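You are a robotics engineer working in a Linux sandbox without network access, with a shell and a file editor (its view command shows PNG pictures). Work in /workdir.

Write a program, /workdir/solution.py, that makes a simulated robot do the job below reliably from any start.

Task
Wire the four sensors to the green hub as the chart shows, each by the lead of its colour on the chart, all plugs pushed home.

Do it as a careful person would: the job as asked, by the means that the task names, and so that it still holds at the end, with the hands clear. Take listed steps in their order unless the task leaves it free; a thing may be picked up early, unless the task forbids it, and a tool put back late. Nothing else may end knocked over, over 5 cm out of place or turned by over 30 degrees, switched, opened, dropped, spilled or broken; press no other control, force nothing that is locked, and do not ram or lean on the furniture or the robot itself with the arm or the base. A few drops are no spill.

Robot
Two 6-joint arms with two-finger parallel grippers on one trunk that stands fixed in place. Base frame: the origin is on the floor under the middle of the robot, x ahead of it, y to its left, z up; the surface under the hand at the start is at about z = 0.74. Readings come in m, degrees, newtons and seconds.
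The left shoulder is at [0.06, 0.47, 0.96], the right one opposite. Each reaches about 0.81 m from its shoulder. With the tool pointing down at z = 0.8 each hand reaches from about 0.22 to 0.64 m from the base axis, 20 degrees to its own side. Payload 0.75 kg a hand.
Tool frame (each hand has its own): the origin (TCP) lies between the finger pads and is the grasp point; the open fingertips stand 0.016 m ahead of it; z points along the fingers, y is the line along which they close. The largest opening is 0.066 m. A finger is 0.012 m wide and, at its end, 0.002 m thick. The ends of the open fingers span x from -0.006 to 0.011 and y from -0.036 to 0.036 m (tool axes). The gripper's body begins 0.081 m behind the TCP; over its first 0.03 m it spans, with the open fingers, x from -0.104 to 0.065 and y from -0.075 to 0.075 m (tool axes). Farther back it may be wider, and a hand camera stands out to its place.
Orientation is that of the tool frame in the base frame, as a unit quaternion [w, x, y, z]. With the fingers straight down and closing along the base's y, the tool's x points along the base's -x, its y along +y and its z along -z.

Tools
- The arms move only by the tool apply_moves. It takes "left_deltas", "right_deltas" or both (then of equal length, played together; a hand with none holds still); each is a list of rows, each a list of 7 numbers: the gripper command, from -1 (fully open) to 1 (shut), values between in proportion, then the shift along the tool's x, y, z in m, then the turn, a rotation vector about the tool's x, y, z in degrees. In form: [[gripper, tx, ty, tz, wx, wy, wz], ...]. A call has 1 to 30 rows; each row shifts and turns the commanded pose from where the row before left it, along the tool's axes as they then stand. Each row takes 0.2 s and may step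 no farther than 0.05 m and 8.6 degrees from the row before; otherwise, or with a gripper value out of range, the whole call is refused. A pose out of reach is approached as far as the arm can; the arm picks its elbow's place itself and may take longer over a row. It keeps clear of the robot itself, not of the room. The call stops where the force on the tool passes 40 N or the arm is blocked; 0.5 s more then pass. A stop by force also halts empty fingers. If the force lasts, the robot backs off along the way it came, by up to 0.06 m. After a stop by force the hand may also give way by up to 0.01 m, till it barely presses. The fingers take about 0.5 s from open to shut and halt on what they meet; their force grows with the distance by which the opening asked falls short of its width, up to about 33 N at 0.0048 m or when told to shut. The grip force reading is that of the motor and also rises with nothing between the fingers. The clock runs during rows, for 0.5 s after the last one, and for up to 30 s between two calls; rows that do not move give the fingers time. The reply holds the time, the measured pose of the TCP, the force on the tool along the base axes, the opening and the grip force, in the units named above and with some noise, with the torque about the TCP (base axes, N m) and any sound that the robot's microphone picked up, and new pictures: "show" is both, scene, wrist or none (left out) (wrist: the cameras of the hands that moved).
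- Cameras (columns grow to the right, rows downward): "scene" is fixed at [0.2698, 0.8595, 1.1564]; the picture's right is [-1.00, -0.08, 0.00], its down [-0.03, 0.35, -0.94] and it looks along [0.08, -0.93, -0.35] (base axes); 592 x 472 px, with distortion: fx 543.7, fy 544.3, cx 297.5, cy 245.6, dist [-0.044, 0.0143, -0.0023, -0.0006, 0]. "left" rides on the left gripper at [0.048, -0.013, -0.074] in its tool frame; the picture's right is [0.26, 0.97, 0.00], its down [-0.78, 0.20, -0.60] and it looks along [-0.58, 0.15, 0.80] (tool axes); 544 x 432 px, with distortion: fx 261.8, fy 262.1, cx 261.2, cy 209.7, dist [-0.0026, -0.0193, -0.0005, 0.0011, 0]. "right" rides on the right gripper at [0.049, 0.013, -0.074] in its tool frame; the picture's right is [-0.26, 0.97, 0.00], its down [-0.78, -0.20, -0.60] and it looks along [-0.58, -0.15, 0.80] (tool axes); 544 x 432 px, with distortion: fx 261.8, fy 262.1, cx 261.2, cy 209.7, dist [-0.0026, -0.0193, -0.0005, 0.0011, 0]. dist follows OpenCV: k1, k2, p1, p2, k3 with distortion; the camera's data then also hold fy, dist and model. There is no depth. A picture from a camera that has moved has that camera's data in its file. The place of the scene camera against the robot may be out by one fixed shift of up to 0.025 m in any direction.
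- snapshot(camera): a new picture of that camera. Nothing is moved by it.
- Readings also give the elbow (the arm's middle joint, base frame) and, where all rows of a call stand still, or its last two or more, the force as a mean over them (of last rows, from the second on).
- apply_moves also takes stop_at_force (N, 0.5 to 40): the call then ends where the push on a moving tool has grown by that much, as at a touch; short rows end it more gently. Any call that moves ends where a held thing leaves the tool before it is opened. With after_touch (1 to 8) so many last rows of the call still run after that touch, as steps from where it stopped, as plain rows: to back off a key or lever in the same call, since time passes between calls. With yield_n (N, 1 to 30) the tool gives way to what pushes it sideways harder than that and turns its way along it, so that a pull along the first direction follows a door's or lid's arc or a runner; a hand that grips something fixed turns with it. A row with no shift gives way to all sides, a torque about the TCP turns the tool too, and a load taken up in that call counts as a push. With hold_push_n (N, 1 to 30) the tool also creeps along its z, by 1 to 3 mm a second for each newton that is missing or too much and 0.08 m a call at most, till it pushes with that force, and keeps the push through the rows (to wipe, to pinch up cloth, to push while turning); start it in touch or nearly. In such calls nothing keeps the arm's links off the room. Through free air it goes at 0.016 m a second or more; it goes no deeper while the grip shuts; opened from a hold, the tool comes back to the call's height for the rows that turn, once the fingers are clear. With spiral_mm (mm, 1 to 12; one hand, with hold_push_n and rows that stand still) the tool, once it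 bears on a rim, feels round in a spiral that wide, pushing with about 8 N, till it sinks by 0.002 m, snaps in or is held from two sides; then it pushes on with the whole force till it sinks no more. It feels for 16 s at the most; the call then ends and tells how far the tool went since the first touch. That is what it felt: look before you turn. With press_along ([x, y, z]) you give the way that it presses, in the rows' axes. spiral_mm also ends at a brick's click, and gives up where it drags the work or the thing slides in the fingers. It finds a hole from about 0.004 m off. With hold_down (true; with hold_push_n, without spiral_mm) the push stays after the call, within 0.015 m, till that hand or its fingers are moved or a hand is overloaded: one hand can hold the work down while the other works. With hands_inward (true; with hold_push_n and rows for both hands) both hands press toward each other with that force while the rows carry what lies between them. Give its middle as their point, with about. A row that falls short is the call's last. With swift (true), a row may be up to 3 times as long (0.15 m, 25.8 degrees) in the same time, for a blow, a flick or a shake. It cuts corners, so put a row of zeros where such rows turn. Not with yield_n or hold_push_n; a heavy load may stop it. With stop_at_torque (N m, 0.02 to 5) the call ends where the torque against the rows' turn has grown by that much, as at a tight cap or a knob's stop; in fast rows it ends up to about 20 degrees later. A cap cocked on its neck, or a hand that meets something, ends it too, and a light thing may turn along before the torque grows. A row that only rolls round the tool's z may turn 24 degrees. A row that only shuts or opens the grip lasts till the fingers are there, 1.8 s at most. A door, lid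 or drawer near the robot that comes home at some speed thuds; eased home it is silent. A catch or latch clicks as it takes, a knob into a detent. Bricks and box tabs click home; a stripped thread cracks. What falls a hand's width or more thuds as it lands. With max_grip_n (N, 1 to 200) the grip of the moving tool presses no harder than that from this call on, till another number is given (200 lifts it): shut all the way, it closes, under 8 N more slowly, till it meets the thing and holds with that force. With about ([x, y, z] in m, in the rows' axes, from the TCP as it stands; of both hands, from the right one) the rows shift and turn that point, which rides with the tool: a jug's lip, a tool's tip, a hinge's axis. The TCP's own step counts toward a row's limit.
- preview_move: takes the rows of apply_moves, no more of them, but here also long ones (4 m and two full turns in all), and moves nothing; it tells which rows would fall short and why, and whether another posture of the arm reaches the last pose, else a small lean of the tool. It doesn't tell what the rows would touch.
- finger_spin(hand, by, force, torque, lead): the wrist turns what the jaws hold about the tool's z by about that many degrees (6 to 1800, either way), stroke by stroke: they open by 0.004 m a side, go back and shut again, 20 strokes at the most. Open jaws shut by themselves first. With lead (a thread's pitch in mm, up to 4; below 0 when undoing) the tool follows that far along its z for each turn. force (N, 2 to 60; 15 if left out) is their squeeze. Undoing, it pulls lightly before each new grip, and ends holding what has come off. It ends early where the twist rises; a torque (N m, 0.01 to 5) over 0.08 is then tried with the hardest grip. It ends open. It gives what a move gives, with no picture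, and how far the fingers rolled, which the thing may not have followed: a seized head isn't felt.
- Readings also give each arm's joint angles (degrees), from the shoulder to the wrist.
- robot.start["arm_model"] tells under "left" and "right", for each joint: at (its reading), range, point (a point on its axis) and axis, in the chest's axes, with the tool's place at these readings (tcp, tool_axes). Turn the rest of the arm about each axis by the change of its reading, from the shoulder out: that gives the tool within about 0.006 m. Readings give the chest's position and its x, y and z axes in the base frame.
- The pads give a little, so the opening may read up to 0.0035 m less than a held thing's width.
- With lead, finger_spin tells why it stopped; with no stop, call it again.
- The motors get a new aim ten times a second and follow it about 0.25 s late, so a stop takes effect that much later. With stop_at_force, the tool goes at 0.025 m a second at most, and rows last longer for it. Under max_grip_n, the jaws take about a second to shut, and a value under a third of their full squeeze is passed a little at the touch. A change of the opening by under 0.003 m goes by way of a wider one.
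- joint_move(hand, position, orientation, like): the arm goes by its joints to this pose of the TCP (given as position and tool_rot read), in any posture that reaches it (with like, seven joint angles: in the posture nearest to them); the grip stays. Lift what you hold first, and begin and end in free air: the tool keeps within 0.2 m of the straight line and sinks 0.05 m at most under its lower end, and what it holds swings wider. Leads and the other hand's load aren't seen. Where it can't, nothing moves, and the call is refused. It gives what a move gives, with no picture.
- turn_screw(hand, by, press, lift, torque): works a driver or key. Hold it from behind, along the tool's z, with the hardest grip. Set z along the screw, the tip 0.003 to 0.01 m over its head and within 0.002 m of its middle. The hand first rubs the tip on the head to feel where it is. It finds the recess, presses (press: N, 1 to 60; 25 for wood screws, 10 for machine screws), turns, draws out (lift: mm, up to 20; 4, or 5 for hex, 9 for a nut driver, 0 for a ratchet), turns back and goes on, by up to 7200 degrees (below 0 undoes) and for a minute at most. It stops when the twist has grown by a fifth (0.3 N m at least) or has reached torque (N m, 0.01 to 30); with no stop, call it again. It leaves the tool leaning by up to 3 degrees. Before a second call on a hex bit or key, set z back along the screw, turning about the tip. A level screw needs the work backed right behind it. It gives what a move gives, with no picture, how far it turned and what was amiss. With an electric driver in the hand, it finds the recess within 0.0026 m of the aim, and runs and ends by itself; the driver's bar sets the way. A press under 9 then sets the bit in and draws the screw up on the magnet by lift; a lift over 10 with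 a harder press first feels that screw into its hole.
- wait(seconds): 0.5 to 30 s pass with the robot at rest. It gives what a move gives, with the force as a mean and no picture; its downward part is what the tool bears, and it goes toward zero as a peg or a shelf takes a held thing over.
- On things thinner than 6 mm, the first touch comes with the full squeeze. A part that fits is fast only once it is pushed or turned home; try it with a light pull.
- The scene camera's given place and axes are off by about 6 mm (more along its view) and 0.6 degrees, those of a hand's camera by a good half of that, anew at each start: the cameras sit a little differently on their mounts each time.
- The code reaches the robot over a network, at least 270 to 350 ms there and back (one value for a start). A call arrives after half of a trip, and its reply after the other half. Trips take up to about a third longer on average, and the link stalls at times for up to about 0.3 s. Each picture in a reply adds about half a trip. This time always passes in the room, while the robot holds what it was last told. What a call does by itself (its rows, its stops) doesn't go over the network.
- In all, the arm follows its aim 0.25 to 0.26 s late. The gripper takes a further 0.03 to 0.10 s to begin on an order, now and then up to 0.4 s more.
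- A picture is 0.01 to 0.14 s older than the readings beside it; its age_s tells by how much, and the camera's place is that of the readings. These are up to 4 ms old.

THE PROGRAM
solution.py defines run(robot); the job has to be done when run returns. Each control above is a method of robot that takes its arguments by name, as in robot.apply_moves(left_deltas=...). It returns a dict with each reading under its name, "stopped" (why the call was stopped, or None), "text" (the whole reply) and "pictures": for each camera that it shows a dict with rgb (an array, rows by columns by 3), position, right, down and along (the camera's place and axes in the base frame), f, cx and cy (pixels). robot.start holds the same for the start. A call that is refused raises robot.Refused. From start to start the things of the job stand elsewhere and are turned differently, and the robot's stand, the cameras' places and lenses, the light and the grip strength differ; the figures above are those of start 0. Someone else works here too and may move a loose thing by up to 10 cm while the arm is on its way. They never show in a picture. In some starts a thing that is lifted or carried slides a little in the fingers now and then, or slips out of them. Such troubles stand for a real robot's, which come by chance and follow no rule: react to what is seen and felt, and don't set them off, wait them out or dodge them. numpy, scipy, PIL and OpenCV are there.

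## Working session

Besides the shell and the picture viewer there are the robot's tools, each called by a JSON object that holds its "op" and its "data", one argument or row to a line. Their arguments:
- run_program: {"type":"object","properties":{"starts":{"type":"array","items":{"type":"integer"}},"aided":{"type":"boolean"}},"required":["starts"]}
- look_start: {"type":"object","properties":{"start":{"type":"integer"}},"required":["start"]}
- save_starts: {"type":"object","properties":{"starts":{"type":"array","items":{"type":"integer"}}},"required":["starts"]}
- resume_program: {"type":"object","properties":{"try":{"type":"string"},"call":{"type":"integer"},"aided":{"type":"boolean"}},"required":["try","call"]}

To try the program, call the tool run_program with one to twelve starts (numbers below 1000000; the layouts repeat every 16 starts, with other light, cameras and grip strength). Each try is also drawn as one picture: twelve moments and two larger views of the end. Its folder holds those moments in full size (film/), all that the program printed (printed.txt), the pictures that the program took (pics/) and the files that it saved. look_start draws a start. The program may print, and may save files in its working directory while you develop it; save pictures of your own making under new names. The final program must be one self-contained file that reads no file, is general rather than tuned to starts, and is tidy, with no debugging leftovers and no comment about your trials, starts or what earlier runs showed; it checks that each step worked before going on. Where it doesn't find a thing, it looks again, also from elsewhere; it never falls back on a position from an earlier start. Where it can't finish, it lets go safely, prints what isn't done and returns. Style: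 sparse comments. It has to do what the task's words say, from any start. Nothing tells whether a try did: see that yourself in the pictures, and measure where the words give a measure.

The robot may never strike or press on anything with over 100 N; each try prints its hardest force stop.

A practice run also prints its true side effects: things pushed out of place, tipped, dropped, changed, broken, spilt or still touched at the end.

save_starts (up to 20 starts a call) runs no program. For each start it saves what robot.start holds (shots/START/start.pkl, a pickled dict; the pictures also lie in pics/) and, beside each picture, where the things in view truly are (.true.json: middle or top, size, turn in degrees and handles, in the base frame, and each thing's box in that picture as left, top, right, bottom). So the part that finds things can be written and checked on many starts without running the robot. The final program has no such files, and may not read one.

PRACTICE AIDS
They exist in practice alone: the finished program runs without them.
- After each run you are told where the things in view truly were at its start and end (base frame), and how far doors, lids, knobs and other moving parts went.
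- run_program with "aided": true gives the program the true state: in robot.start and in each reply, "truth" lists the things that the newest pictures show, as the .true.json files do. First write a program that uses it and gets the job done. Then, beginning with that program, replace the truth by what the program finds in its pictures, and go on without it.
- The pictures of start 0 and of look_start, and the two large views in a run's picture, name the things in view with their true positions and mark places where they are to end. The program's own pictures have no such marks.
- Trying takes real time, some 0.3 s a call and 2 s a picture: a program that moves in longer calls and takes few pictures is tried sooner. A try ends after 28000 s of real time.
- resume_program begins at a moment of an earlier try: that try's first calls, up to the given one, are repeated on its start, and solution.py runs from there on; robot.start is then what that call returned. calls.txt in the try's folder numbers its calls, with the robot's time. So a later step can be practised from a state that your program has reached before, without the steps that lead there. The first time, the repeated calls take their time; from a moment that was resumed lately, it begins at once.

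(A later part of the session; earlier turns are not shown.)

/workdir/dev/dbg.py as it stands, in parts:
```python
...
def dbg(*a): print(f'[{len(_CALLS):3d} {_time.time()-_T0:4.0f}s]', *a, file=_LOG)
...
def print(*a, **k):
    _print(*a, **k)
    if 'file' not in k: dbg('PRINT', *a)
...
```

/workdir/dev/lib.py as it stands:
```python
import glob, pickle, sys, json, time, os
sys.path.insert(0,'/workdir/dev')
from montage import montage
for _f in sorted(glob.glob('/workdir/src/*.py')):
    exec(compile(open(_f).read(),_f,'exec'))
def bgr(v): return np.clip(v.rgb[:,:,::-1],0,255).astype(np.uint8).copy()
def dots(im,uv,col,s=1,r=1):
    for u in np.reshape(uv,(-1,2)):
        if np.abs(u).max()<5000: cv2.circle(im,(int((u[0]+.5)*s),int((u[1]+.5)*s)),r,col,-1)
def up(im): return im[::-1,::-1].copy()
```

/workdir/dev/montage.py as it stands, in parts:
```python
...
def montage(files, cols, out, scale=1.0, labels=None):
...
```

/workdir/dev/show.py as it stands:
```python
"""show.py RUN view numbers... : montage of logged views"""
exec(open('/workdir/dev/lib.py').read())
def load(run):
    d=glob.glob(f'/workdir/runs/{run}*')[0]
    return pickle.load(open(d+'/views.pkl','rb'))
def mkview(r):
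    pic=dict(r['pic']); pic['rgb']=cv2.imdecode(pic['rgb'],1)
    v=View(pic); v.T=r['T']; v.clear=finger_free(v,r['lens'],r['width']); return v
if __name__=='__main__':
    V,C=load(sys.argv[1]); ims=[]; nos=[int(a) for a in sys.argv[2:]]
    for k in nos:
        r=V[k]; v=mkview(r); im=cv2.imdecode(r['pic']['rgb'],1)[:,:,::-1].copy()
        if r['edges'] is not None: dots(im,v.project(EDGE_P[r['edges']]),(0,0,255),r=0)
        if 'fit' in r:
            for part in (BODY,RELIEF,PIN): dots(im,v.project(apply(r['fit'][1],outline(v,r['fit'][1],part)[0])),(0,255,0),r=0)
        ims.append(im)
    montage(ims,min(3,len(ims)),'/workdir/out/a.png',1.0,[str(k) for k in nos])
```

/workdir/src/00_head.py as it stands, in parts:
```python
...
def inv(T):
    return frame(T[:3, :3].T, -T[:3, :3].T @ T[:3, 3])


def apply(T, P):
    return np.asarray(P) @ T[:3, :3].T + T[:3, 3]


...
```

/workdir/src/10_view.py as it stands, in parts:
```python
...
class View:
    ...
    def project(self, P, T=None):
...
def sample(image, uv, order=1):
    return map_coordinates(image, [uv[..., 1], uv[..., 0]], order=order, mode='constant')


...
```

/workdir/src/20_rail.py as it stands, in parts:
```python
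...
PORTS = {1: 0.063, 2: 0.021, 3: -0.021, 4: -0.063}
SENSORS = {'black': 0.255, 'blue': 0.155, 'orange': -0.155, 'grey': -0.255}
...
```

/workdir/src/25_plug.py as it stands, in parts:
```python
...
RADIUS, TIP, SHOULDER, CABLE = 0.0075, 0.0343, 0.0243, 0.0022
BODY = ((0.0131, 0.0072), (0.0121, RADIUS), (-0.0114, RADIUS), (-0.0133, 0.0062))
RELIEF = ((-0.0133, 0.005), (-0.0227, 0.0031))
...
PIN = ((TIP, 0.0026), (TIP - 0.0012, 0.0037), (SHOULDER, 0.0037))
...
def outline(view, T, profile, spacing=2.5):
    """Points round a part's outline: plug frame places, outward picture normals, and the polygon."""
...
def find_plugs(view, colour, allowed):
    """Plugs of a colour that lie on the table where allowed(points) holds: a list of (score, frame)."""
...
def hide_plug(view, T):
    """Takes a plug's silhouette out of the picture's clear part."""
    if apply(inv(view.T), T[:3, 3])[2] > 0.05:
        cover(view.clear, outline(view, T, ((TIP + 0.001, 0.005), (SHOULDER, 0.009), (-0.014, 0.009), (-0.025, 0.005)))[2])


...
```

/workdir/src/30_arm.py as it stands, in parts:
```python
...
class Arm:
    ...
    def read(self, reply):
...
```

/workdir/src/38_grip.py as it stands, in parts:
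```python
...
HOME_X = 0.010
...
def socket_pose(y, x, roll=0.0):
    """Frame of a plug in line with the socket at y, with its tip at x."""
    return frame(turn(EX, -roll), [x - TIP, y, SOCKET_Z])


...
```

{"op": "run_program", "data": {
  "starts": [27,31,19,17],
  "aided": true
}}

```text
start 27: the program ran to its end; ended at 1242 s after 420 calls; force stops 1, the hardest at 40 N; side effects: none; picture: runs/013_start27/film.png
truly, at the start (base frame, m): pink lead middle [0.375, 0.071, 0.744]; pink plug middle [0.295, -0.042, 0.748], turned 155.0 degrees; pink plug middle [0.34, -0.059, 0.747], turned 159.0 degrees; teal lead middle [0.403, -0.377, 0.743]; teal plug middle [0.404, -0.24, 0.748], turned 169.0 degrees; teal plug middle [0.451, -0.249, 0.748], turned -6.0 degrees; yellow lead middle [0.449, 0.144, 0.745]; yellow plug middle [0.438, 0.011, 0.747], turned 4.0 degrees; yellow plug middle [0.478, 0.01, 0.747], turned 4.0 degrees; black lead middle [0.413, -0.268, 0.744]; black plug middle [0.407, -0.156, 0.748], turned -156.0 degrees; black plug middle [0.451, -0.136, 0.748], turned -159.0 degrees
truly, at the end (base frame, m): pink lead middle [0.405, 0.029, 0.763]; pink plug middle [0.504, 0.144, 0.782], turned -92.0 degrees; pink plug middle [0.504, -0.088, 0.782], turned 88.0 degrees; teal lead middle [0.388, -0.078, 0.766]; teal plug middle [0.504, 0.045, 0.782], turned -92.0 degrees; teal plug middle [0.504, -0.172, 0.782], turned 91.0 degrees; yellow lead middle [0.389, -0.127, 0.769]; yellow plug middle [0.499, -0.264, 0.781], turned -107.0 degrees; yellow plug middle [0.504, -0.047, 0.782], turned 90.0 degrees; black lead middle [0.41, -0.3, 0.751]; black plug middle [0.504, -0.365, 0.782], turned 85.0 degrees;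 black plug middle [0.499, -0.194, 0.748], turned 174.0 degrees; trial cell middle [0.399, -0.654, 0.756], turned -90.0 degrees; trial cell middle [0.399, -0.696, 0.756], turned -90.0 degrees; sliding gripper head middle [0.555, -0.668, 0.828], slid to 0.0 (shut 0.0, open 0.149); round lot divider middle [0.399, -0.738, 0.756], turned -90.0 degrees
truly, parts that move: sliding gripper head slides from 0 (shut) to 149 (open) mm: 0 at the start, 0 to 0 on the way, 0 at the end; brown mailer right inner wall turns from 90 (shut) to 0 (open) degrees: -0 at the start, -0 to -0 on the way, -0 at the end; brown mailer right outer wall turns from 90 (shut) to 0 (open) degrees: -0 at the start, -0 to -0 on the way, -0 at the end; brown mailer right front ear turns from 90 (shut) to 0 (open) degrees: -0 at the start, -0 to -0 on the way, -0 at the end; brown mailer front wall turns from 90 (shut) to 0 (open) degrees: 0 at the start, 0 to 0 on the way, 0 at the end; brown mailer right wall top turns from 90 (shut) to 0 (open) degrees: -0 at the start, -0 to -0 on the way, -0 at the end; brown mailer right back ear turns from 90 (shut) to 0 (open) degrees: 0 at the start, 0 to 0 on the way, 0 at the end
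the right hand was stopped: stopped in row 9 (right hand): the force on the tool passed its limit at 40 N (the readings are from after the stop); the commanded pose is now the measured one
the black plug is no longer where it was seen
the pink plug is no longer where it was seen
the pink plug is no longer where it was seen
the fingers did not close on the black plug alone
the teal plug is no longer where it was seen
a cable lies across the yellow plug
the yellow plug is no longer where it was seen
a cable lies across the black plug
the black cable cannot be gripped
the fingers did not close on the black plug alone
the black cable cannot be gripped
a cable lies across the yellow plug
the black cable cannot be gripped
the black cable cannot be gripped
Not done: the black lead is not plugged into hub port 3.

start 31: the program ran to its end; ended at 1017 s after 381 calls; force stops 0; side effects: none; picture: runs/013_start31/film.png
truly, at the start (base frame, m): pink lead middle [0.346, 0.177, 0.745]; pink plug middle [0.308, 0.045, 0.748], turned 167.0 degrees; pink plug middle [0.331, 0.046, 0.747], turned 164.0 degrees; teal lead middle [0.474, -0.175, 0.743]; teal plug middle [0.409, -0.062, 0.748], turned -149.0 degrees; teal plug middle [0.449, -0.038, 0.748], turned 31.0 degrees; yellow lead middle [0.377, 0.181, 0.744]; yellow plug middle [0.443, 0.061, 0.748], turned -141.0 degrees; yellow plug middle [0.455, 0.077, 0.748], turned 25.0 degrees; black lead middle [0.28, -0.218, 0.743]; black plug middle [0.298, -0.083, 0.748], turned -18.0 degrees; black plug middle [0.344, -0.097, 0.748], turned -15.0 degrees
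truly, at the end (base frame, m): pink lead middle [0.395, 0.126, 0.756]; pink plug middle [0.504, 0.012, 0.781], turned 103.0 degrees; pink plug middle [0.504, 0.245, 0.782], turned -91.0 degrees; teal lead middle [0.39, 0.055, 0.766]; teal plug middle [0.503, 0.145, 0.782], turned -89.0 degrees; teal plug middle [0.504, -0.073, 0.782], turned 102.0 degrees; yellow lead middle [0.429, -0.019, 0.763]; yellow plug middle [0.503, -0.163, 0.781], turned -94.0 degrees; yellow plug middle [0.504, 0.053, 0.782], turned 93.0 degrees; black lead middle [0.385, -0.146, 0.763]; black plug middle [0.504, -0.031, 0.783], turned 99.0 degrees; black plug middle [0.505, -0.265, 0.782], turned -90.0 degrees; trial cell middle [0.399, -0.554, 0.756], turned -90.0 degrees; trial cell middle [0.399, -0.596, 0.756], turned -90.0 degrees; address label middle [0.572, 0.54, 0.815], turned -90.0 degrees; sliding gripper head middle [0.555, -0.568, 0.828], slid to 0.0 (shut 0.0, open 0.149)
truly, parts that move: sliding gripper head slides from 0 (shut) to 149 (open) mm: 0 at the start, 0 to 0 on the way, 0 at the end; brown mailer right inner wall turns from 90 (shut) to 0 (open) degrees: -0 at the start, -0 to -0 on the way, -0 at the end; brown mailer right front ear turns from 90 (shut) to 0 (open) degrees: -0 at the start, -0 to -0 on the way, -0 at the end
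the fingers did not close on the yellow plug alone
the pink plug is no longer where it was seen
the fingers did not close on the yellow cable alone
the teal plug does not sit well in the fingers
the yellow plug is no longer where it was seen
the teal plug is no longer where it was seen
the black plug is no longer where it was seen
the fingers did not close on the yellow cable alone
the teal plug is no longer where it was seen
All eight plugs are home.

start 19: the program ran to its end; ended at 1029 s after 339 calls; force stops 0; side effects: none; picture: runs/013_start19/film.png
truly, at the start (base frame, m): pink lead middle [0.296, 0.275, 0.743]; pink plug middle [0.268, 0.141, 0.748], turned 178.0 degrees; pink plug middle [0.317, 0.14, 0.748], turned 1.0 degrees; teal lead middle [0.361, -0.243, 0.743]; teal plug middle [0.34, -0.108, 0.748], turned 178.0 degrees; teal plug middle [0.388, -0.109, 0.748], turned 0.0 degrees; yellow lead middle [0.382, 0.14, 0.746]; yellow plug middle [0.325, 0.028, 0.748], turned -25.0 degrees; yellow plug middle [0.366, 0.002, 0.748], turned -29.0 degrees; black lead middle [0.28, -0.153, 0.743]; black plug middle [0.215, -0.033, 0.748], turned -162.0 degrees; black plug middle [0.261, -0.018, 0.748], turned -163.0 degrees; wiring chart middle [0.693, -0.045, 0.873], turned -81.0 degrees; sliding gripper head middle [0.455, -0.618, 0.828], slid to 0.0 (shut 0.0, open 0.149)
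truly, at the end (base frame, m): pink lead middle [0.285, 0.077, 0.763]; pink plug middle [0.404, -0.039, 0.782], turned -36.0 degrees; pink plug middle [0.404, 0.195, 0.782], turned -88.0 degrees; teal lead middle [0.305, -0.038, 0.771]; teal plug middle [0.403, 0.094, 0.782], turned 94.0 degrees; teal plug middle [0.404, -0.123, 0.782], turned -92.0 degrees; yellow lead middle [0.289, -0.094, 0.775]; yellow plug middle [0.404, 0.003, 0.782], turned -90.0 degrees; yellow plug middle [0.404, -0.215, 0.782], turned 91.0 degrees; black lead middle [0.239, -0.23, 0.753]; black plug middle [0.223, -0.03, 0.748], turned 0.0 degrees; black plug middle [0.404, -0.315, 0.782], turned -94.0 degrees; trial cell middle [0.299, -0.604, 0.756], turned -90.0 degrees; label feeder middle [0.52, 0.49, 0.777], turned -90.0 degrees; sliding gripper head middle [0.455, -0.618, 0.828], slid to 0.0 (shut 0.0, open 0.149); brown mailer right inner wall middle [0.359, 0.591, 0.741], turned to -0.0 degrees (shut 90.0, open 0.0)
truly, parts that move: sliding gripper head slides from 0 (shut) to 149 (open) mm: 0 at the start, 0 to 0 on the way, 0 at the end; brown mailer right inner wall turns from 90 (shut) to 0 (open) degrees: -0 at the start, -0 to -0 on the way, -0 at the end; brown mailer right wall top turns from 90 (shut) to 0 (open) degrees: -0 at the start, -0 to -0 on the way, -0 at the end
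the black plug is no longer where it was seen
the black plug is no longer where it was seen
the black plug is no longer where it was seen
the black plug is no longer where it was seen
the black plug is no longer where it was seen
the black plug is no longer where it was seen
Not done: the black lead is not plugged into hub port 3.

start 17: the program ran to its end; ended at 699 s after 301 calls; force stops 0; side effects: none; picture: runs/013_start17/film.png
truly, at the start (base frame, m): pink lead middle [0.302, 0.199, 0.743]; pink plug middle [0.303, 0.062, 0.748], turned -170.0 degrees; pink plug middle [0.35, 0.071, 0.748], turned 13.0 degrees; teal lead middle [0.463, -0.201, 0.743]; teal plug middle [0.396, -0.083, 0.748], turned -159.0 degrees; teal plug middle [0.44, -0.066, 0.748], turned 22.0 degrees; yellow lead middle [0.401, 0.147, 0.743]; yellow plug middle [0.408, 0.011, 0.748], turned 20.0 degrees; yellow plug middle [0.455, 0.022, 0.748], turned 14.0 degrees; black lead middle [0.288, -0.264, 0.743]; black plug middle [0.295, -0.128, 0.748], turned 166.0 degrees; black plug middle [0.342, -0.139, 0.748], turned 165.0 degrees
truly, at the end (base frame, m): pink lead middle [0.385, 0.078, 0.762]; pink plug middle [0.504, -0.039, 0.782], turned -92.0 degrees; pink plug middle [0.504, 0.195, 0.782], turned -90.0 degrees; teal lead middle [0.383, -0.015, 0.761]; teal plug middle [0.504, 0.095, 0.782], turned -93.0 degrees; teal plug middle [0.504, -0.123, 0.782], turned 94.0 degrees; yellow lead middle [0.388, -0.112, 0.762]; yellow plug middle [0.504, -0.215, 0.783], turned 82.0 degrees; yellow plug middle [0.503, 0.003, 0.782], turned -89.0 degrees; black lead middle [0.385, -0.197, 0.762]; black plug middle [0.504, -0.081, 0.782], turned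 92.0 degrees; black plug middle [0.503, -0.315, 0.782], turned -97.0 degrees; trial cell middle [0.399, -0.604, 0.756], turned -90.0 degrees; address label middle [0.572, 0.49, 0.815], turned -90.0 degrees; trial cell middle [0.399, -0.646, 0.756], turned -90.0 degrees; brown mailer right inner wall middle [0.459, 0.591, 0.741], turned to -0.0 degrees (shut 90.0, open 0.0)
truly, parts that move: sliding gripper head slides from 0 (shut) to 149 (open) mm: 0 at the start, 0 to 0 on the way, 0 at the end; brown mailer right inner wall turns from 90 (shut) to 0 (open) degrees: -0 at the start, -0 to -0 on the way, -0 at the end; brown mailer right wall top turns from 90 (shut) to 0 (open) degrees: -0 at the start, -0 to -0 on the way, -0 at the end; brown mailer right front ear turns from 90 (shut) to 0 (open) degrees: -0 at the start, -0 to -0 on the way, -0 at the end
the right hand was stopped: stopped in row 2 (right hand): the held thing left the tool; the commanded pose is now the measured one
All eight plugs are home.
```

```bash
cd /workdir; cat > dev/sum.sh <<'E'
#!/bin/bash
grep -E "PLAN|PRINT|!!|END|reseat|Error" /workdir/runs/$1/dbg.txt | grep -v "snap None" | sed -E 's/\[ *([0-9]+) +[0-9]+s\] */\1 /; s/PLAN //; s/PRINT the /  # /; s/ plug is no longer where it was seen/ GONE/; s/the fingers did not close on//' | cut -c1-${2:-90}
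E
chmod +x dev/sum.sh; dev/sum.sh 013_start27; echo; dev/sum.sh 013_start19
```

```text
15 connect r black -112,-52 h115 f0 y-255 p18 r0 a0 o28
42 connect l pink -224,74 h-116 f0 y255 p18 r0 a0 o28
70 relay l yellow -83,128 h-85 f0 y-155 p10 r0 a0 o28
83 connect r yellow -119,76 h-57 f0 y-155 p10 r0 a0 o28
113 connect r teal -119,-137 h80 f0 y155 p26 r0 a0 o28
122 !! None stopped in row 9 (right hand): the force on the tool passed its limit at 40 N 
122   # right hand was stopped: stopped in row 9 (right hand): the force on the tool passe
127 connect l teal -103,135 h63 f0 y155 p18 r10 a-4 o28
157 connect r black -84,-67 h111 f0 y-21 p18 r0 a0 o28
160   # black GONE
161 connect r pink -189,78 h-103 f0 y21 p18 r0 a0 o28
163   # pink GONE
164 connect r pink -197,-80 h-99 f0 y21 p18 r0 a0 o28
165   # pink GONE
166 connect r black -40,-53 h115 f0 y-21 p2 r26 a0 o20
174   # fingers did not close on the black plug alone
177 relay l yellow -96,289 h78 f0 y63 p-12 r0 a8 o20
194 connect r teal -53,-184 h-28 f0 y-63 p10 r-18 a0 o24
200   # teal GONE
201 tug r black -24,-51 h107 f0 y-21 
212 connect r teal -152,-204 h-82 f0 y-63 p18 r0 a4 o28
239 None 
244 connect r pink -135,57 h-95 f0 y21 p18 r0 a8 o28
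273 None 
280 connect r yellow -181,146 h22 f0 y63 p26 r0 a-4 o28
295 PRINT a cable lies across the yellow plug
296 connect r yellow -183,154 h21 f3 y63 p26 r0 a8 o28
297   # yellow GONE
298 None 
303 connect r black -37,-86 h85 f0 y-21 p10 r18 a-4 o20
315 PRINT a cable lies across the black plug
316 tug r black -28,-90 h85 f3 y-21 
317   # black cable cannot be gripped
318 relay r black -28,-90 h85 f3 y-21 p10 r26 a-4 o24
325   # fingers did not close on the black plug alone
328 tug r black -22,-91 h84 f4 y-21 
329   # black cable cannot be gripped
330 None 
336 connect r yellow -188,156 h30 f0 y63 p18 r0 a-4 o28
351 PRINT a cable lies across the yellow plug
352 connect r yellow -186,175 h23 f0 y63 p18 r0 a0 o28
380 None 
385 tug r black -22,-91 h84 f4 y-21 
386   # black cable cannot be gripped
387 None 
393 None 
401 tug r black -22,-91 h84 f4 y-21 
402   # black cable cannot be gripped
403 None 
409 None 
420 PRINT Not done: the black lead is not plugged into hub port 3.
420 END

14 connect r black -159,36 h108 f0 y-255 p18 r0 a0 o28
18   # black GONE
19 connect r black -159,37 h108 f0 y-255 p18 r0 a0 o28
23   # black GONE
24 connect r black -159,37 h108 f0 y-255 p18 r0 a0 o28
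28   # black GONE
29 connect r black -159,37 h108 f0 y-255 p18 r0 a0 o28
33   # black GONE
34 connect r black -159,37 h108 f0 y-255 p18 r0 a0 o28
38   # black GONE
39 connect l pink -105,206 h-91 f0 y255 p18 r0 a0 o28
69 connect r black -159,36 h108 f0 y-255 p18 r0 a0 o28
74   # black GONE
75 connect r black -159,37 h108 f0 y-255 p10 r0 a0 o28
102 connect r teal -81,-54 h89 f0 y155 p26 r0 a0 o28
132 relay l yellow -93,95 h-121 f0 y-155 p10 r0 a0 o28
145 tug l yellow -27,45 h-58 f0 y-155 
156 connect r yellow -77,76 h-62 f0 y-155 p10 r-10 a0 o28
185 connect r yellow -99,17 h-59 f0 y63 p26 r0 a0 o28
212 connect r teal -38,-39 h-30 f0 y-63 p18 r0 a-4 o28
239 connect l pink -149,151 h-60 f0 y21 p18 r0 a0 o24
268 None 
275 None 
283 None 
291 None 
298 None 
305 None 
313 None 
320 None 
327 None 
339 PRINT Not done: the black lead is not plugged into hub port 3.
339 END
```

View /workdir/runs/013_start27/film.png

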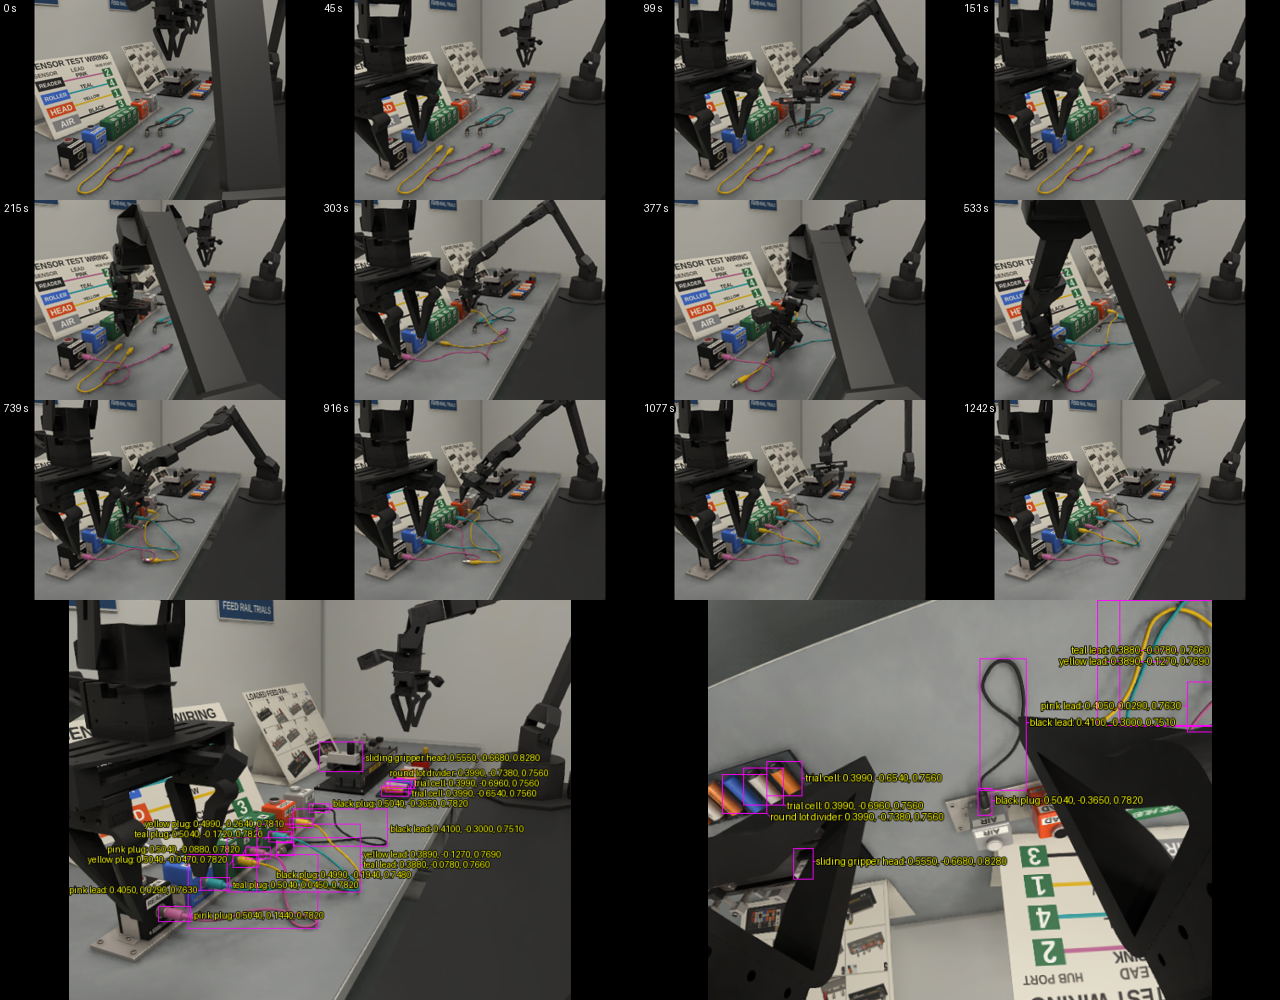

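```bash
cd /workdir; cat > dev/seg.sh <<'E'
#!/bin/bash
# seg.sh RUN from to [pattern to drop]
awk -v a=$2 -v b=$3 '{s=$0; sub(/^\[ */,"",s); n=s+0; if (n>=a && n<=b) print}' /workdir/runs/$1/dbg.txt | grep -vE "${4:-plugs}" | sed -E 's/\[ *([0-9]+) +[0-9]+s\] */\1 /; s/  +/ /g; s/\[ /[/g' | cut -c1-${5:-150}
E
chmod +x dev/seg.sh; dev/seg.sh 013_start27 113 127 "plugs|grasp"; dev/seg.sh 013_start27 157 176 "grasp"
```

```text
113 go [-75. -155. 90.] [0. 18. -0.] err [0.5 -1. 3.3] [-0.2 -0.1 0.1] F [12.5 6.5 -4.1] w 49.6
113 view 38 right edges 81 corr [-0.1 -0. 0.3]
113 INSPECT -0.155 -0.9
113 PLAN connect r teal -119,-137 h80 f0 y155 p26 r0 a0 o28
113 pick
114 go [-118.8 -137.9 84.3] [79.6 26. -0. ] err [0.4 0.7 -2.5] [-0.2 0.1 0.1] F [-3.6 -0.5 2. ] w 39.9
114 view 39 right edges 74 corr [-0. 0.2 0.1]
116 go [-116.9 -139.7 40.3] [73.8 26. -0. ] err [-1.1 -0.2 0.3] [-0. -0.1 -0.1] F [2.7 0.1 4.8] w 1.5
117 view 40 right edges 85 corr [0.2 0.1 -0. ]
118 go [-116.8 -140. 30.3] [73.8 26. -0. ] err [1. 0.2 0.3] [0.2 0.1 0.1] F [-6.9 -2.6 6.1] w 28.5
119 go [-116.8 -140. 19.3] [73.8 26. -0. ] err [-0.8 -1.1 0.3] [-0.1 0.2 0.1] F [1.4 1. 4.7] w 28.4
121 go [-116.8 -140. 69.3] [73.8 26. -0. ] err [0.9 -1.1 1.9] [0.2 0.1 0. ] F [-1. -0.1 -9.3] w 13.8
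121 view 41 right edges 70 corr [0.1 0. -0.1]
121 held [2.9 0.3 12.2] pitch 24.9 tip [-105.9 -104.6 16.6] h74.0 el1.0
122 !! None stopped in row 9 (right hand): the force on the tool passed its limit at 40 N (the readings are from after the stop); the commanded pose i
122 PRINT the right hand was stopped: stopped in row 9 (right hand): the force on the tool passed its limit at 40 N (the readings are from after the s
122 recover
122 lay
123 go [-102.5 132.8 35.3] [-0.3 24.9 0. ] err [0. -3.9 5.4] [0.6 -0.9 -0.2] F [-10.3 -18.5 3.5] w 13.8
124 go [-102.5 132.8 20.3] [-0.3 24.9 0. ] err [3.3 2.1 3.9] [-0.5 -0.1 0.4] F [-10.3 -18.6 5.3] w 13.8
126 go [-111.7 135. 51.4] [-0.4 25. -0.9] err [0.8 2.7 0.5] [-0.3 0.1 0.2] F [12. 20.2 -6.6] w 29.6
127 go [-111. 137.7 90. ] [-0.4 24.9 -1.2] err [-0.6 3.6 0.9] [-0.7 0.3 -0.3] F [0.2 0. -7.2] w 49.7
127 view 42 right edges 100 corr [-0.1 -0.1 -0.2]
127 PLAN connect l teal -103,135 h63 f0 y155 p18 r10 a-4 o28
157 go [-75. 155. 90.] [0. 18. -0.] err [2.2 -0.3 0.9] [-0.2 -0.4 -0.3] F [-11.3 17.5 1.5] w 50.1
157 view 50 left edges 83 corr [-0.1 -0. -0.1]
157 INSPECT 0.155 -1.5
157 plugs y* -96,289 h78 t1.8; y -41,90 h4 t0.7; p -189,78 h-103 t1.5; p -197,-80 h-99 t1.4; t -71,-145 h77 t1.1; b -84,-67 h111 t1.5
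157 PLAN connect r black -84,-67 h111 f0 y-21 p18 r0 a0 o28
159 go [-225. 478.5 240. ] [-0.1 -0. -0. ] err [-5. -0.1 1.3] [1.3 -0.5 0.3] F [9.2 -5.3 -0.9] w 50.1
159 pick
160 go [-84.1 -66.4 83.9] [111.3 18. 0. ] err [0.6 2. 5.8] [0.5 -0.8 -0. ] F [-12.1 -6.5 1.5] w 39.7
160 view 51 right edges 120 corr [-0.1 0.1 0.1]
160 plugs y -96,289 h78 t1.8; y -41,90 h4 t0.7; p -189,78 h-103 t1.5; p -197,-80 h-99 t1.4; t -71,-145 h77 t1.1; b* -40,-53 h115 t1.8; b -84,-67 h111 
160 PRINT the black plug is no longer where it was seen
160 recover
161 go [-83.5 -63.6 90.2] [111.1 18.6 0.7] err [-0.5 0.2 0.8] [-0.2 -0.1 0. ] F [-9.9 -7.1 0.3] w 49.9
161 view 52 right edges 119 corr [-0.2 -0.1 0.2]
161 plugs y -96,289 h78 t1.8; y -41,90 h4 t0.7; p -189,78 h-103 t1.5; p -197,-80 h-99 t1.4; t -71,-145 h77 t1.1; b* -40,-53 h115 t1.8
161 PLAN connect r pink -189,78 h-103 f0 y21 p18 r0 a0 o28
161 pick
163 go [-188.9 77.2 83.9] [-102.6 18. -0. ] err [3. -1.4 0.2] [-1.1 0. 0.7] F [-9.4 -16.6 3. ] w 39.9
163 view 53 right edges False corr [-0.3 -0.1 -0. ]
163 plugs y -96,289 h78 t1.8; y -41,90 h4 t0.7; p -197,-80 h-99 t1.4; p -189,78 h-103 t1.1; t -71,-145 h77 t1.1; b -40,-53 h115 t1.8
163 PRINT the pink plug is no longer where it was seen
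163 recover
164 go [-186.6 76.7 90. ] [-102.9 17.9 -1.3] err [1.4 1.6 3.1] [0.2 0.1 -0.3] F [-2.1 -2.4 -6. ] w 49.8
164 view 54 right edges False corr [-0.3 -0.1 -0. ]
164 plugs y -96,289 h78 t1.8; y -41,90 h4 t0.7; p -197,-80 h-99 t1.4; t -71,-145 h77 t1.1; b -40,-53 h115 t1.8
164 PLAN connect r pink -197,-80 h-99 f0 y21 p18 r0 a0 o28
164 pick
165 go [-196.7 -80.4 83.9] [-99.5 18. -0. ] err [0.2 -0.8 4.5] [-0.7 0.6 0.1] F [8.9 11.7 -4.8] w 39.7
165 view 55 right edges False corr [-0.3 -0.1 0.1]
165 plugs y -96,289 h78 t1.8; y -41,90 h4 t0.7; p -197,-80 h-99 t1.0; b -40,-53 h115 t1.8
165 PRINT the pink plug is no longer where it was seen
165 recover
166 go [-197.3 -80.5 90. ] [-99.3 17.2 -0.7] err [2.1 0.9 4.9] [-0.3 0.5 0.2] F [0. -2.1 -7.3] w 49.5
166 view 56 right edges False corr [-0.3 -0.1 0.1]
166 plugs y -96,289 h78 t1.8; y -41,90 h4 t0.7; t* -53,-184 h-28 t1.7; b -40,-53 h115 t1.8
166 PLAN connect r black -40,-53 h115 f0 y-21 p2 r26 a0 o20
166 pick
168 go [-46.9 -51.6 83.8] [115. 2. 26.] err [-3.6 3.1 2.6] [-0. -0.6 0.4] F [-11.2 -7.1 1.1] w 39.7
168 view 57 right edges 134 corr [-0. -0.4 0.2]
168 plugs y* -96,289 h78 t1.8; t -53,-184 h-28 t1.7; b* -40,-53 h115 t1.8
170 go [-46.9 -51.6 39.8] [114.9 2. 26. ] err [-0. -1.9 1.7] [0.3 -0. 0.2] F [-2.5 -0.7 5.8] w 1.6
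171 view 58 right edges 72 corr [0.4 -0.4 0.2]
171 plugs b* -40,-53 h115 t1.5
172 go [-47. -51.4 29.8] [114.7 2. 26. ] err [5. 2.2 6.7] [1.1 -0.1 0. ] F [-6.7 -7.6 4.9] w 20.4
173 go [-47. -51.4 18.8] [114.7 2. 26. ] err [6. 2.6 15.4] [1.9 -0.1 -0.2] F [1.6 0.4 14.7] w 19.4
174 PRINT the fingers did not close on the black plug alone
174 recover
176 go [-52.6 -54.9 62.3] [115. 2.2 28.4] err [0.5 0.4 5.1] [0.3 -0.2 0.1] F [10.4 7.5 -7.5] w 30.2
```

```bash
cd /workdir; dev/seg.sh 013_start27 176 212 "grasp|plugs|held|press" 120 | grep -E "view|PLAN|PRINT"; python dev/show.py 013_start27 57 58 59 65 66 67
```

```text
177 view 59 right edges 171 corr [-0.2 -0.4 0.2]
177 PLAN relay l yellow -96,289 h78 f0 y63 p-12 r0 a8 o20
182 view 60 left edges False corr [-0.2 0. -0. ]
185 view 61 left edges False corr [-0.2 0.1 -0. ]
189 view 62 left edges False corr [-0.2 0. -0. ]
194 view 63 left edges 91 corr [-0.4 -0.2 0.1]
194 PLAN connect r teal -53,-184 h-28 f0 y-63 p10 r-18 a0 o24
197 view 64 right edges 143 corr [0.1 0.4 0. ]
200 view 65 right edges 48 corr [0.2 0.5 0.1]
200 PRINT the teal plug is no longer where it was seen
201 view 66 right edges 124 corr [0.1 0.5 0.2]
201 PLAN tug r black -24,-51 h107 f0 y-21 
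202 view 67 right edges 149 corr [-0. 0.3 0.1]
205 view 68 right edges False corr [-0.1 0.3 0.1]
212 view 69 right edges 171 corr [-0. 0.1 -0. ]
212 PLAN connect r teal -152,-204 h-82 f0 y-63 p18 r0 a4 o28
```

View /workdir/out/a.png

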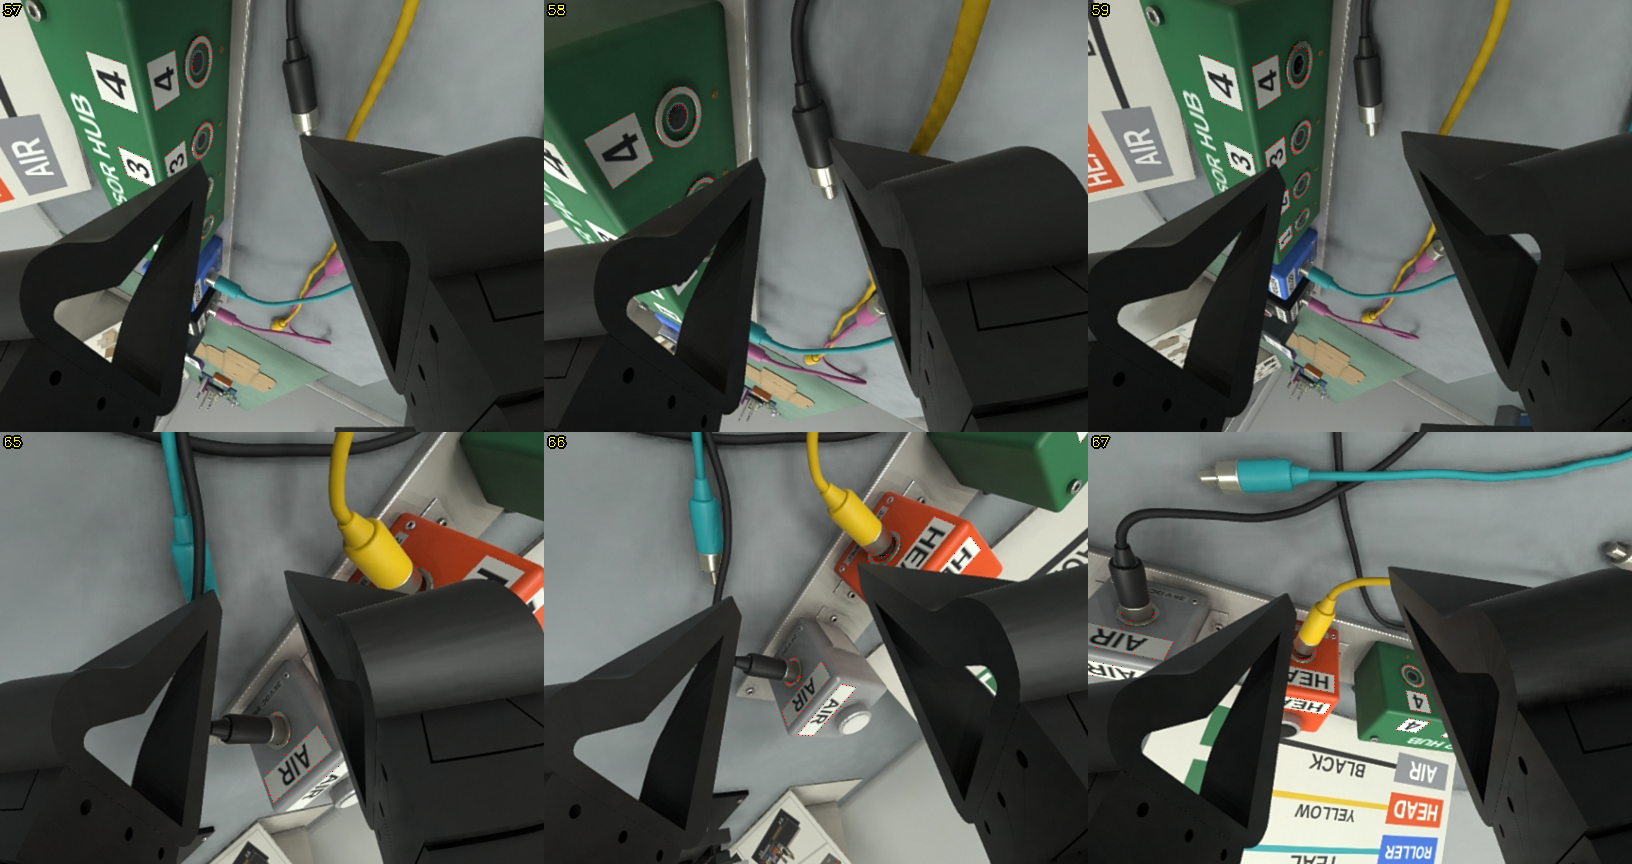

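```bash
cd /workdir; dev/seg.sh 013_start27 315 318 "grasp|held|press| go " 160; dev/seg.sh 013_start19 14 19 "grasp|held|press| go " 160;  dev/seg.sh 013_start19 268 284 "grasp|held|press| go " 100; cat > dev/show2.py <<'E'
"""show2.py RUN:view,view RUN:view ..."""
exec(open('/workdir/dev/show.py').read().split("if __name__")[0])
ims=[];names=[]
for a in sys.argv[1:]:
    run,ks=a.split(':'); V,C=load(run)
    for k in ks.split(','):
        r=V[int(k)]; v=mkview(r); im=cv2.imdecode(r['pic']['rgb'],1)[:,:,::-1].copy()
        if 'fit' in r:
            for part in (BODY,RELIEF,PIN): dots(im,v.project(apply(r['fit'][1],outline(v,r['fit'][1],part)[0])),(0,255,0),r=0)
        ims.append(im); names.append(k)
montage(ims,min(3,len(ims)),'/workdir/out/a.png',0.9 if len(ims)>3 else 1,names)
E
```

```text
315 PRINT a cable lies across the black plug
315 recover
316 view 110 right edges 187 corr [0. 0.1 0.1]
316 plugs b* -28,-90 h85 t1.8
316 PLAN tug r black -28,-90 h85 f3 y-21 
317 view 111 right edges 136 corr [-0.3 0.4 0.3]
317 plugs b* -28,-90 h85 t1.8
317 PRINT the black cable cannot be gripped
317 recover
318 view 112 right edges 194 corr [-0. 0.2 0.3]
318 plugs b* -28,-90 h85 t1.8
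318 PLAN relay r black -28,-90 h85 f3 y-21 p10 r26 a-4 o24
318 pick
14 view 9 right edges 90 corr [0.1 0.4 0. ]
14 plugs y -93,93 h-122 t1.6; y -52,68 h-122 t1.5; p -153,207 h-91 t1.8; p -105,206 h-91 t1.8; t* -33,-55 h89 t1.8; t* -81,-54 h89 t1.8; b* -159,36 h108 t1.4; b
14 read_chart
14 PLAN connect r black -159,36 h108 f0 y-255 p18 r0 a0 o28
14 pick
15 view 10 right edges False corr [-0.1 0.5 0.5]
15 plugs y -93,93 h-122 t1.6; y* -52,70 h-122 t1.4; p -153,207 h-91 t1.8; p -105,206 h-91 t1.8; t -33,-55 h89 t1.8; t -81,-54 h89 t1.8; b* -205,22 h108 t1.8; b*
18 view 11 right edges False corr [-0.1 0.6 0.5]
18 plugs b* -205,22 h109 t1.5; b -159,37 h108 t1.2
18 PRINT the black plug is no longer where it was seen
18 recover
19 view 12 right edges False corr [-0.2 0.5 0.5]
19 plugs y* -94,95 h-121 t1.4; y* -52,70 h-122 t1.4; p -153,207 h-91 t1.8; p -105,206 h-91 t1.8; t -33,-55 h89 t1.8; t -81,-54 h89 t1.8; b* -159,37 h108 t1.7; b
19 PLAN connect r black -159,37 h108 f0 y-255 p18 r0 a0 o28
19 pick
268 view 90 left edges 124 corr [-0.1 -0.1 -0.2]
268 INSPECT 0.021 -1.1
268 plugs 
268 PLAN None 
268 survey
271 view 91 right edges 246 corr [-0.6 -0.1 -0. ]
271 plugs 
272 view 92 right edges 220 corr [-0. 0. -0.]
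272 plugs 
273 view 93 right edges 217 corr [-0.3 -0.3 -0.4]
273 plugs 
274 view 94 right edges 170 corr [-0.1 -0.1 0.2]
274 plugs 
275 view 95 right edges 83 corr [-0.1 0.2 0.2]
275 plugs 
275 PLAN None 
275 survey
279 view 96 left edges 218 corr [-0.2 -0.1 -0.2]
279 plugs 
280 view 97 left edges 196 corr [0.4 0.3 0.3]
280 plugs 
281 view 98 left edges 128 corr [-0.1 -0.1 0.1]
281 plugs 
282 view 99 left edges 134 corr [-0.2 0.1 -0.1]
282 plugs 
283 view 100 left edges 28 corr [-0. -0.1 0. ]
283 plugs 
283 PLAN None 
283 survey
```

```bash
cd /workdir; python dev/show2.py 013_start27:111 013_start19:10,11,93,94,95
```

```text
(no output)
```

View /workdir/out/a.png

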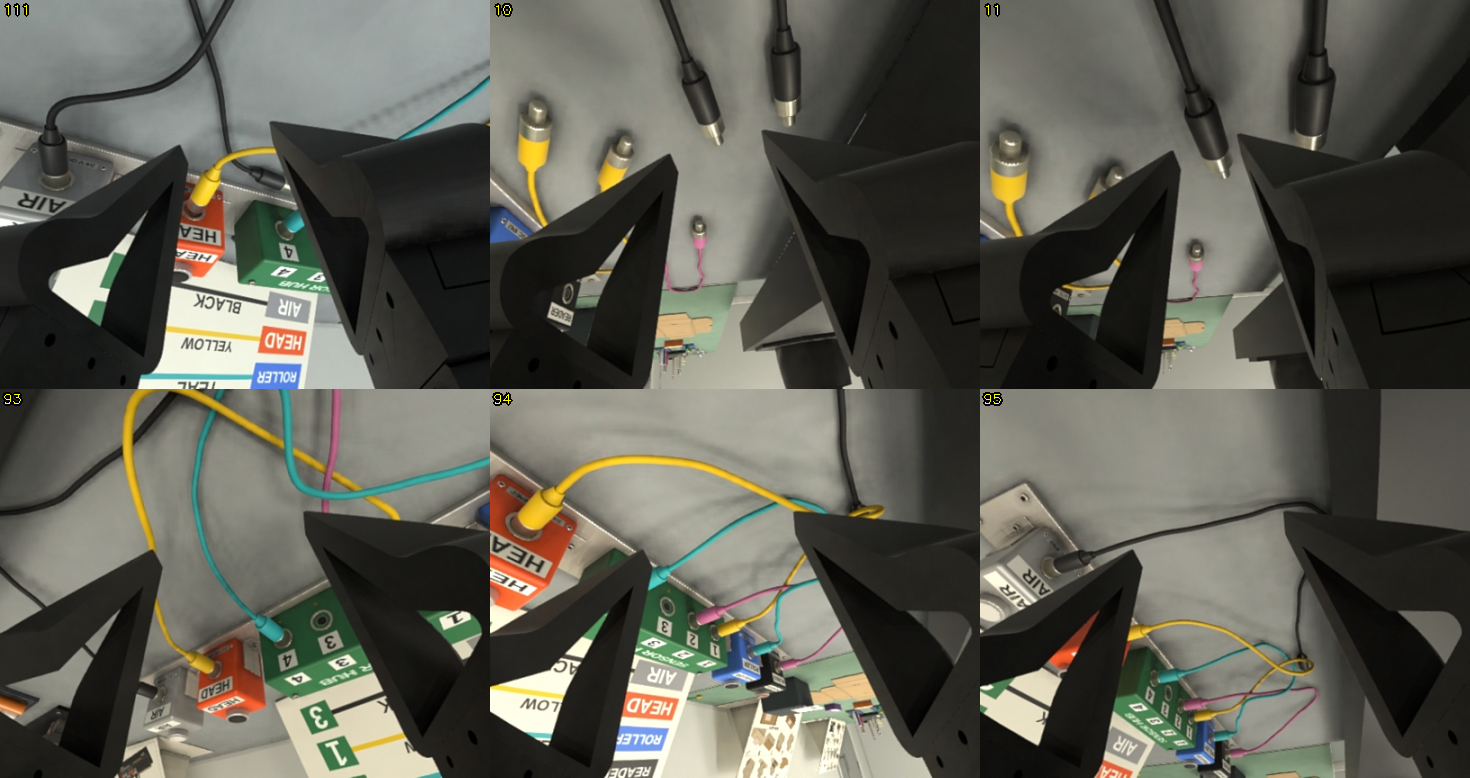

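```bash
cd /workdir; cat > dev/bench_det.py <<'E'
"""detection benchmark on recorded views; args: colours"""
exec(open('/workdir/dev/show.py').read().split("if __name__")[0])
from multiprocessing import Pool
cols=sys.argv[1].split(','); runs=sys.argv[2:] or ['010_start3','010_start11','010_start15','013_start17','013_start19','013_start27','013_start31']
def one(run):
    V,C=load(run); out=[]; known={}
    for k,r in enumerate(V):
        if r['held'] is not None or not r['truth'] or k<2: continue
        v=mkview(r)
        plugs=[(t['name'].split()[0],apply(r['base'],t['centre'])) for t in r['truth'] if t['name'].endswith(' plug')]
        for c,p in plugs:
            if p[2]>0.03 and p[0]>-0.04:
                ys=np.array([*PORTS.values(),*SENSORS.values()]); hide_plug(v,socket_pose(ys[np.abs(ys-p[1]).argmin()],HOME_X))
        def plain(P,reach):
            d=apply(inv(v.T),P)[...,2]; return (d>0.04)&(d<reach)&(sample(v.clear,v.project(P),0)>0)
        allowed=lambda P:(P[:,0]>-0.38)&(P[:,0]<-0.008)&(np.abs(P[:,1])<0.5)&plain(P,0.4)
        for c in cols:
            F=[(s,T) for s,T in find_plugs(v,c,allowed) if s>1.2]; used=set()
            for cc,p in plugs:
                if cc!=c or p[2]>0.025: continue
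                d=[np.linalg.norm(T[:2,3]-p[:2]) for s,T in F]; i=int(np.argmin(d)) if d and min(d)<0.022 else None
                if i is not None: used.add(i)
                p=np.r_[p[:2],RADIUS]
                vis=plain(p+np.array([(0,0,0),(.02,0,0),(-.02,0,0),(0,.02,0),(0,-.02,0)]),0.25).all()
                if vis or i is not None: out.append((run,k,c,'hit' if i is not None and F[i][0]>1.35 else 'miss' if vis else 'weak',F[i][0] if i is not None else 0,v.project(p)))
            out+=[(run,k,c,'false',s,v.project(T[:3,3])) for i,(s,T) in enumerate(F) if i not in used and s>1.35]
    return out
if __name__=='__main__':
    with Pool(2) as P: R=sum(P.map(one,runs),[])
    for c in cols: print(c,Counter(r[3] for r in R if r[2]==c))
    ims=[];names=[];cache={}
    bad=[r for r in R if r[3]=='miss'][::max(1,sum(r[3]=='miss' for r in R)//30)][:36]+[r for r in R if r[3]=='false'][:12]
    for run,k,c,kind,s,uv in bad:
        if run not in cache: cache={run:load(run)[0]}
        im=cv2.imdecode(cache[run][k]['pic']['rgb'],1)[:,:,::-1].copy()
        ims.append(cv2.getRectSubPix(im,(130,130),tuple(map(float,uv)))); names.append(f'{run[9:]}.{k}{kind[0]}{s:.1f}')
    montage(ims,12,'/workdir/out/a.png',1,names)
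E
sed -i 's/cache={}/memo={}/; s/not in cache: cache=/not in memo: memo=/; s/cache\[run\]/memo[run]/' dev/bench_det.py
time OMP_NUM_THREADS=1 python dev/bench_det.py black,yellow,teal,pink
```

```text
black Counter({'hit': 153, 'miss': 29, 'weak': 5, 'false': 4})
yellow Counter({'hit': 208, 'false': 43, 'miss': 33, 'weak': 4})
teal Counter({'hit': 153, 'false': 39, 'miss': 29, 'weak': 9})
pink Counter({'hit': 91, 'false': 12, 'miss': 6, 'weak': 4})
real	1m11.499s
user	2m9.187s
sys	0m1.464s
```

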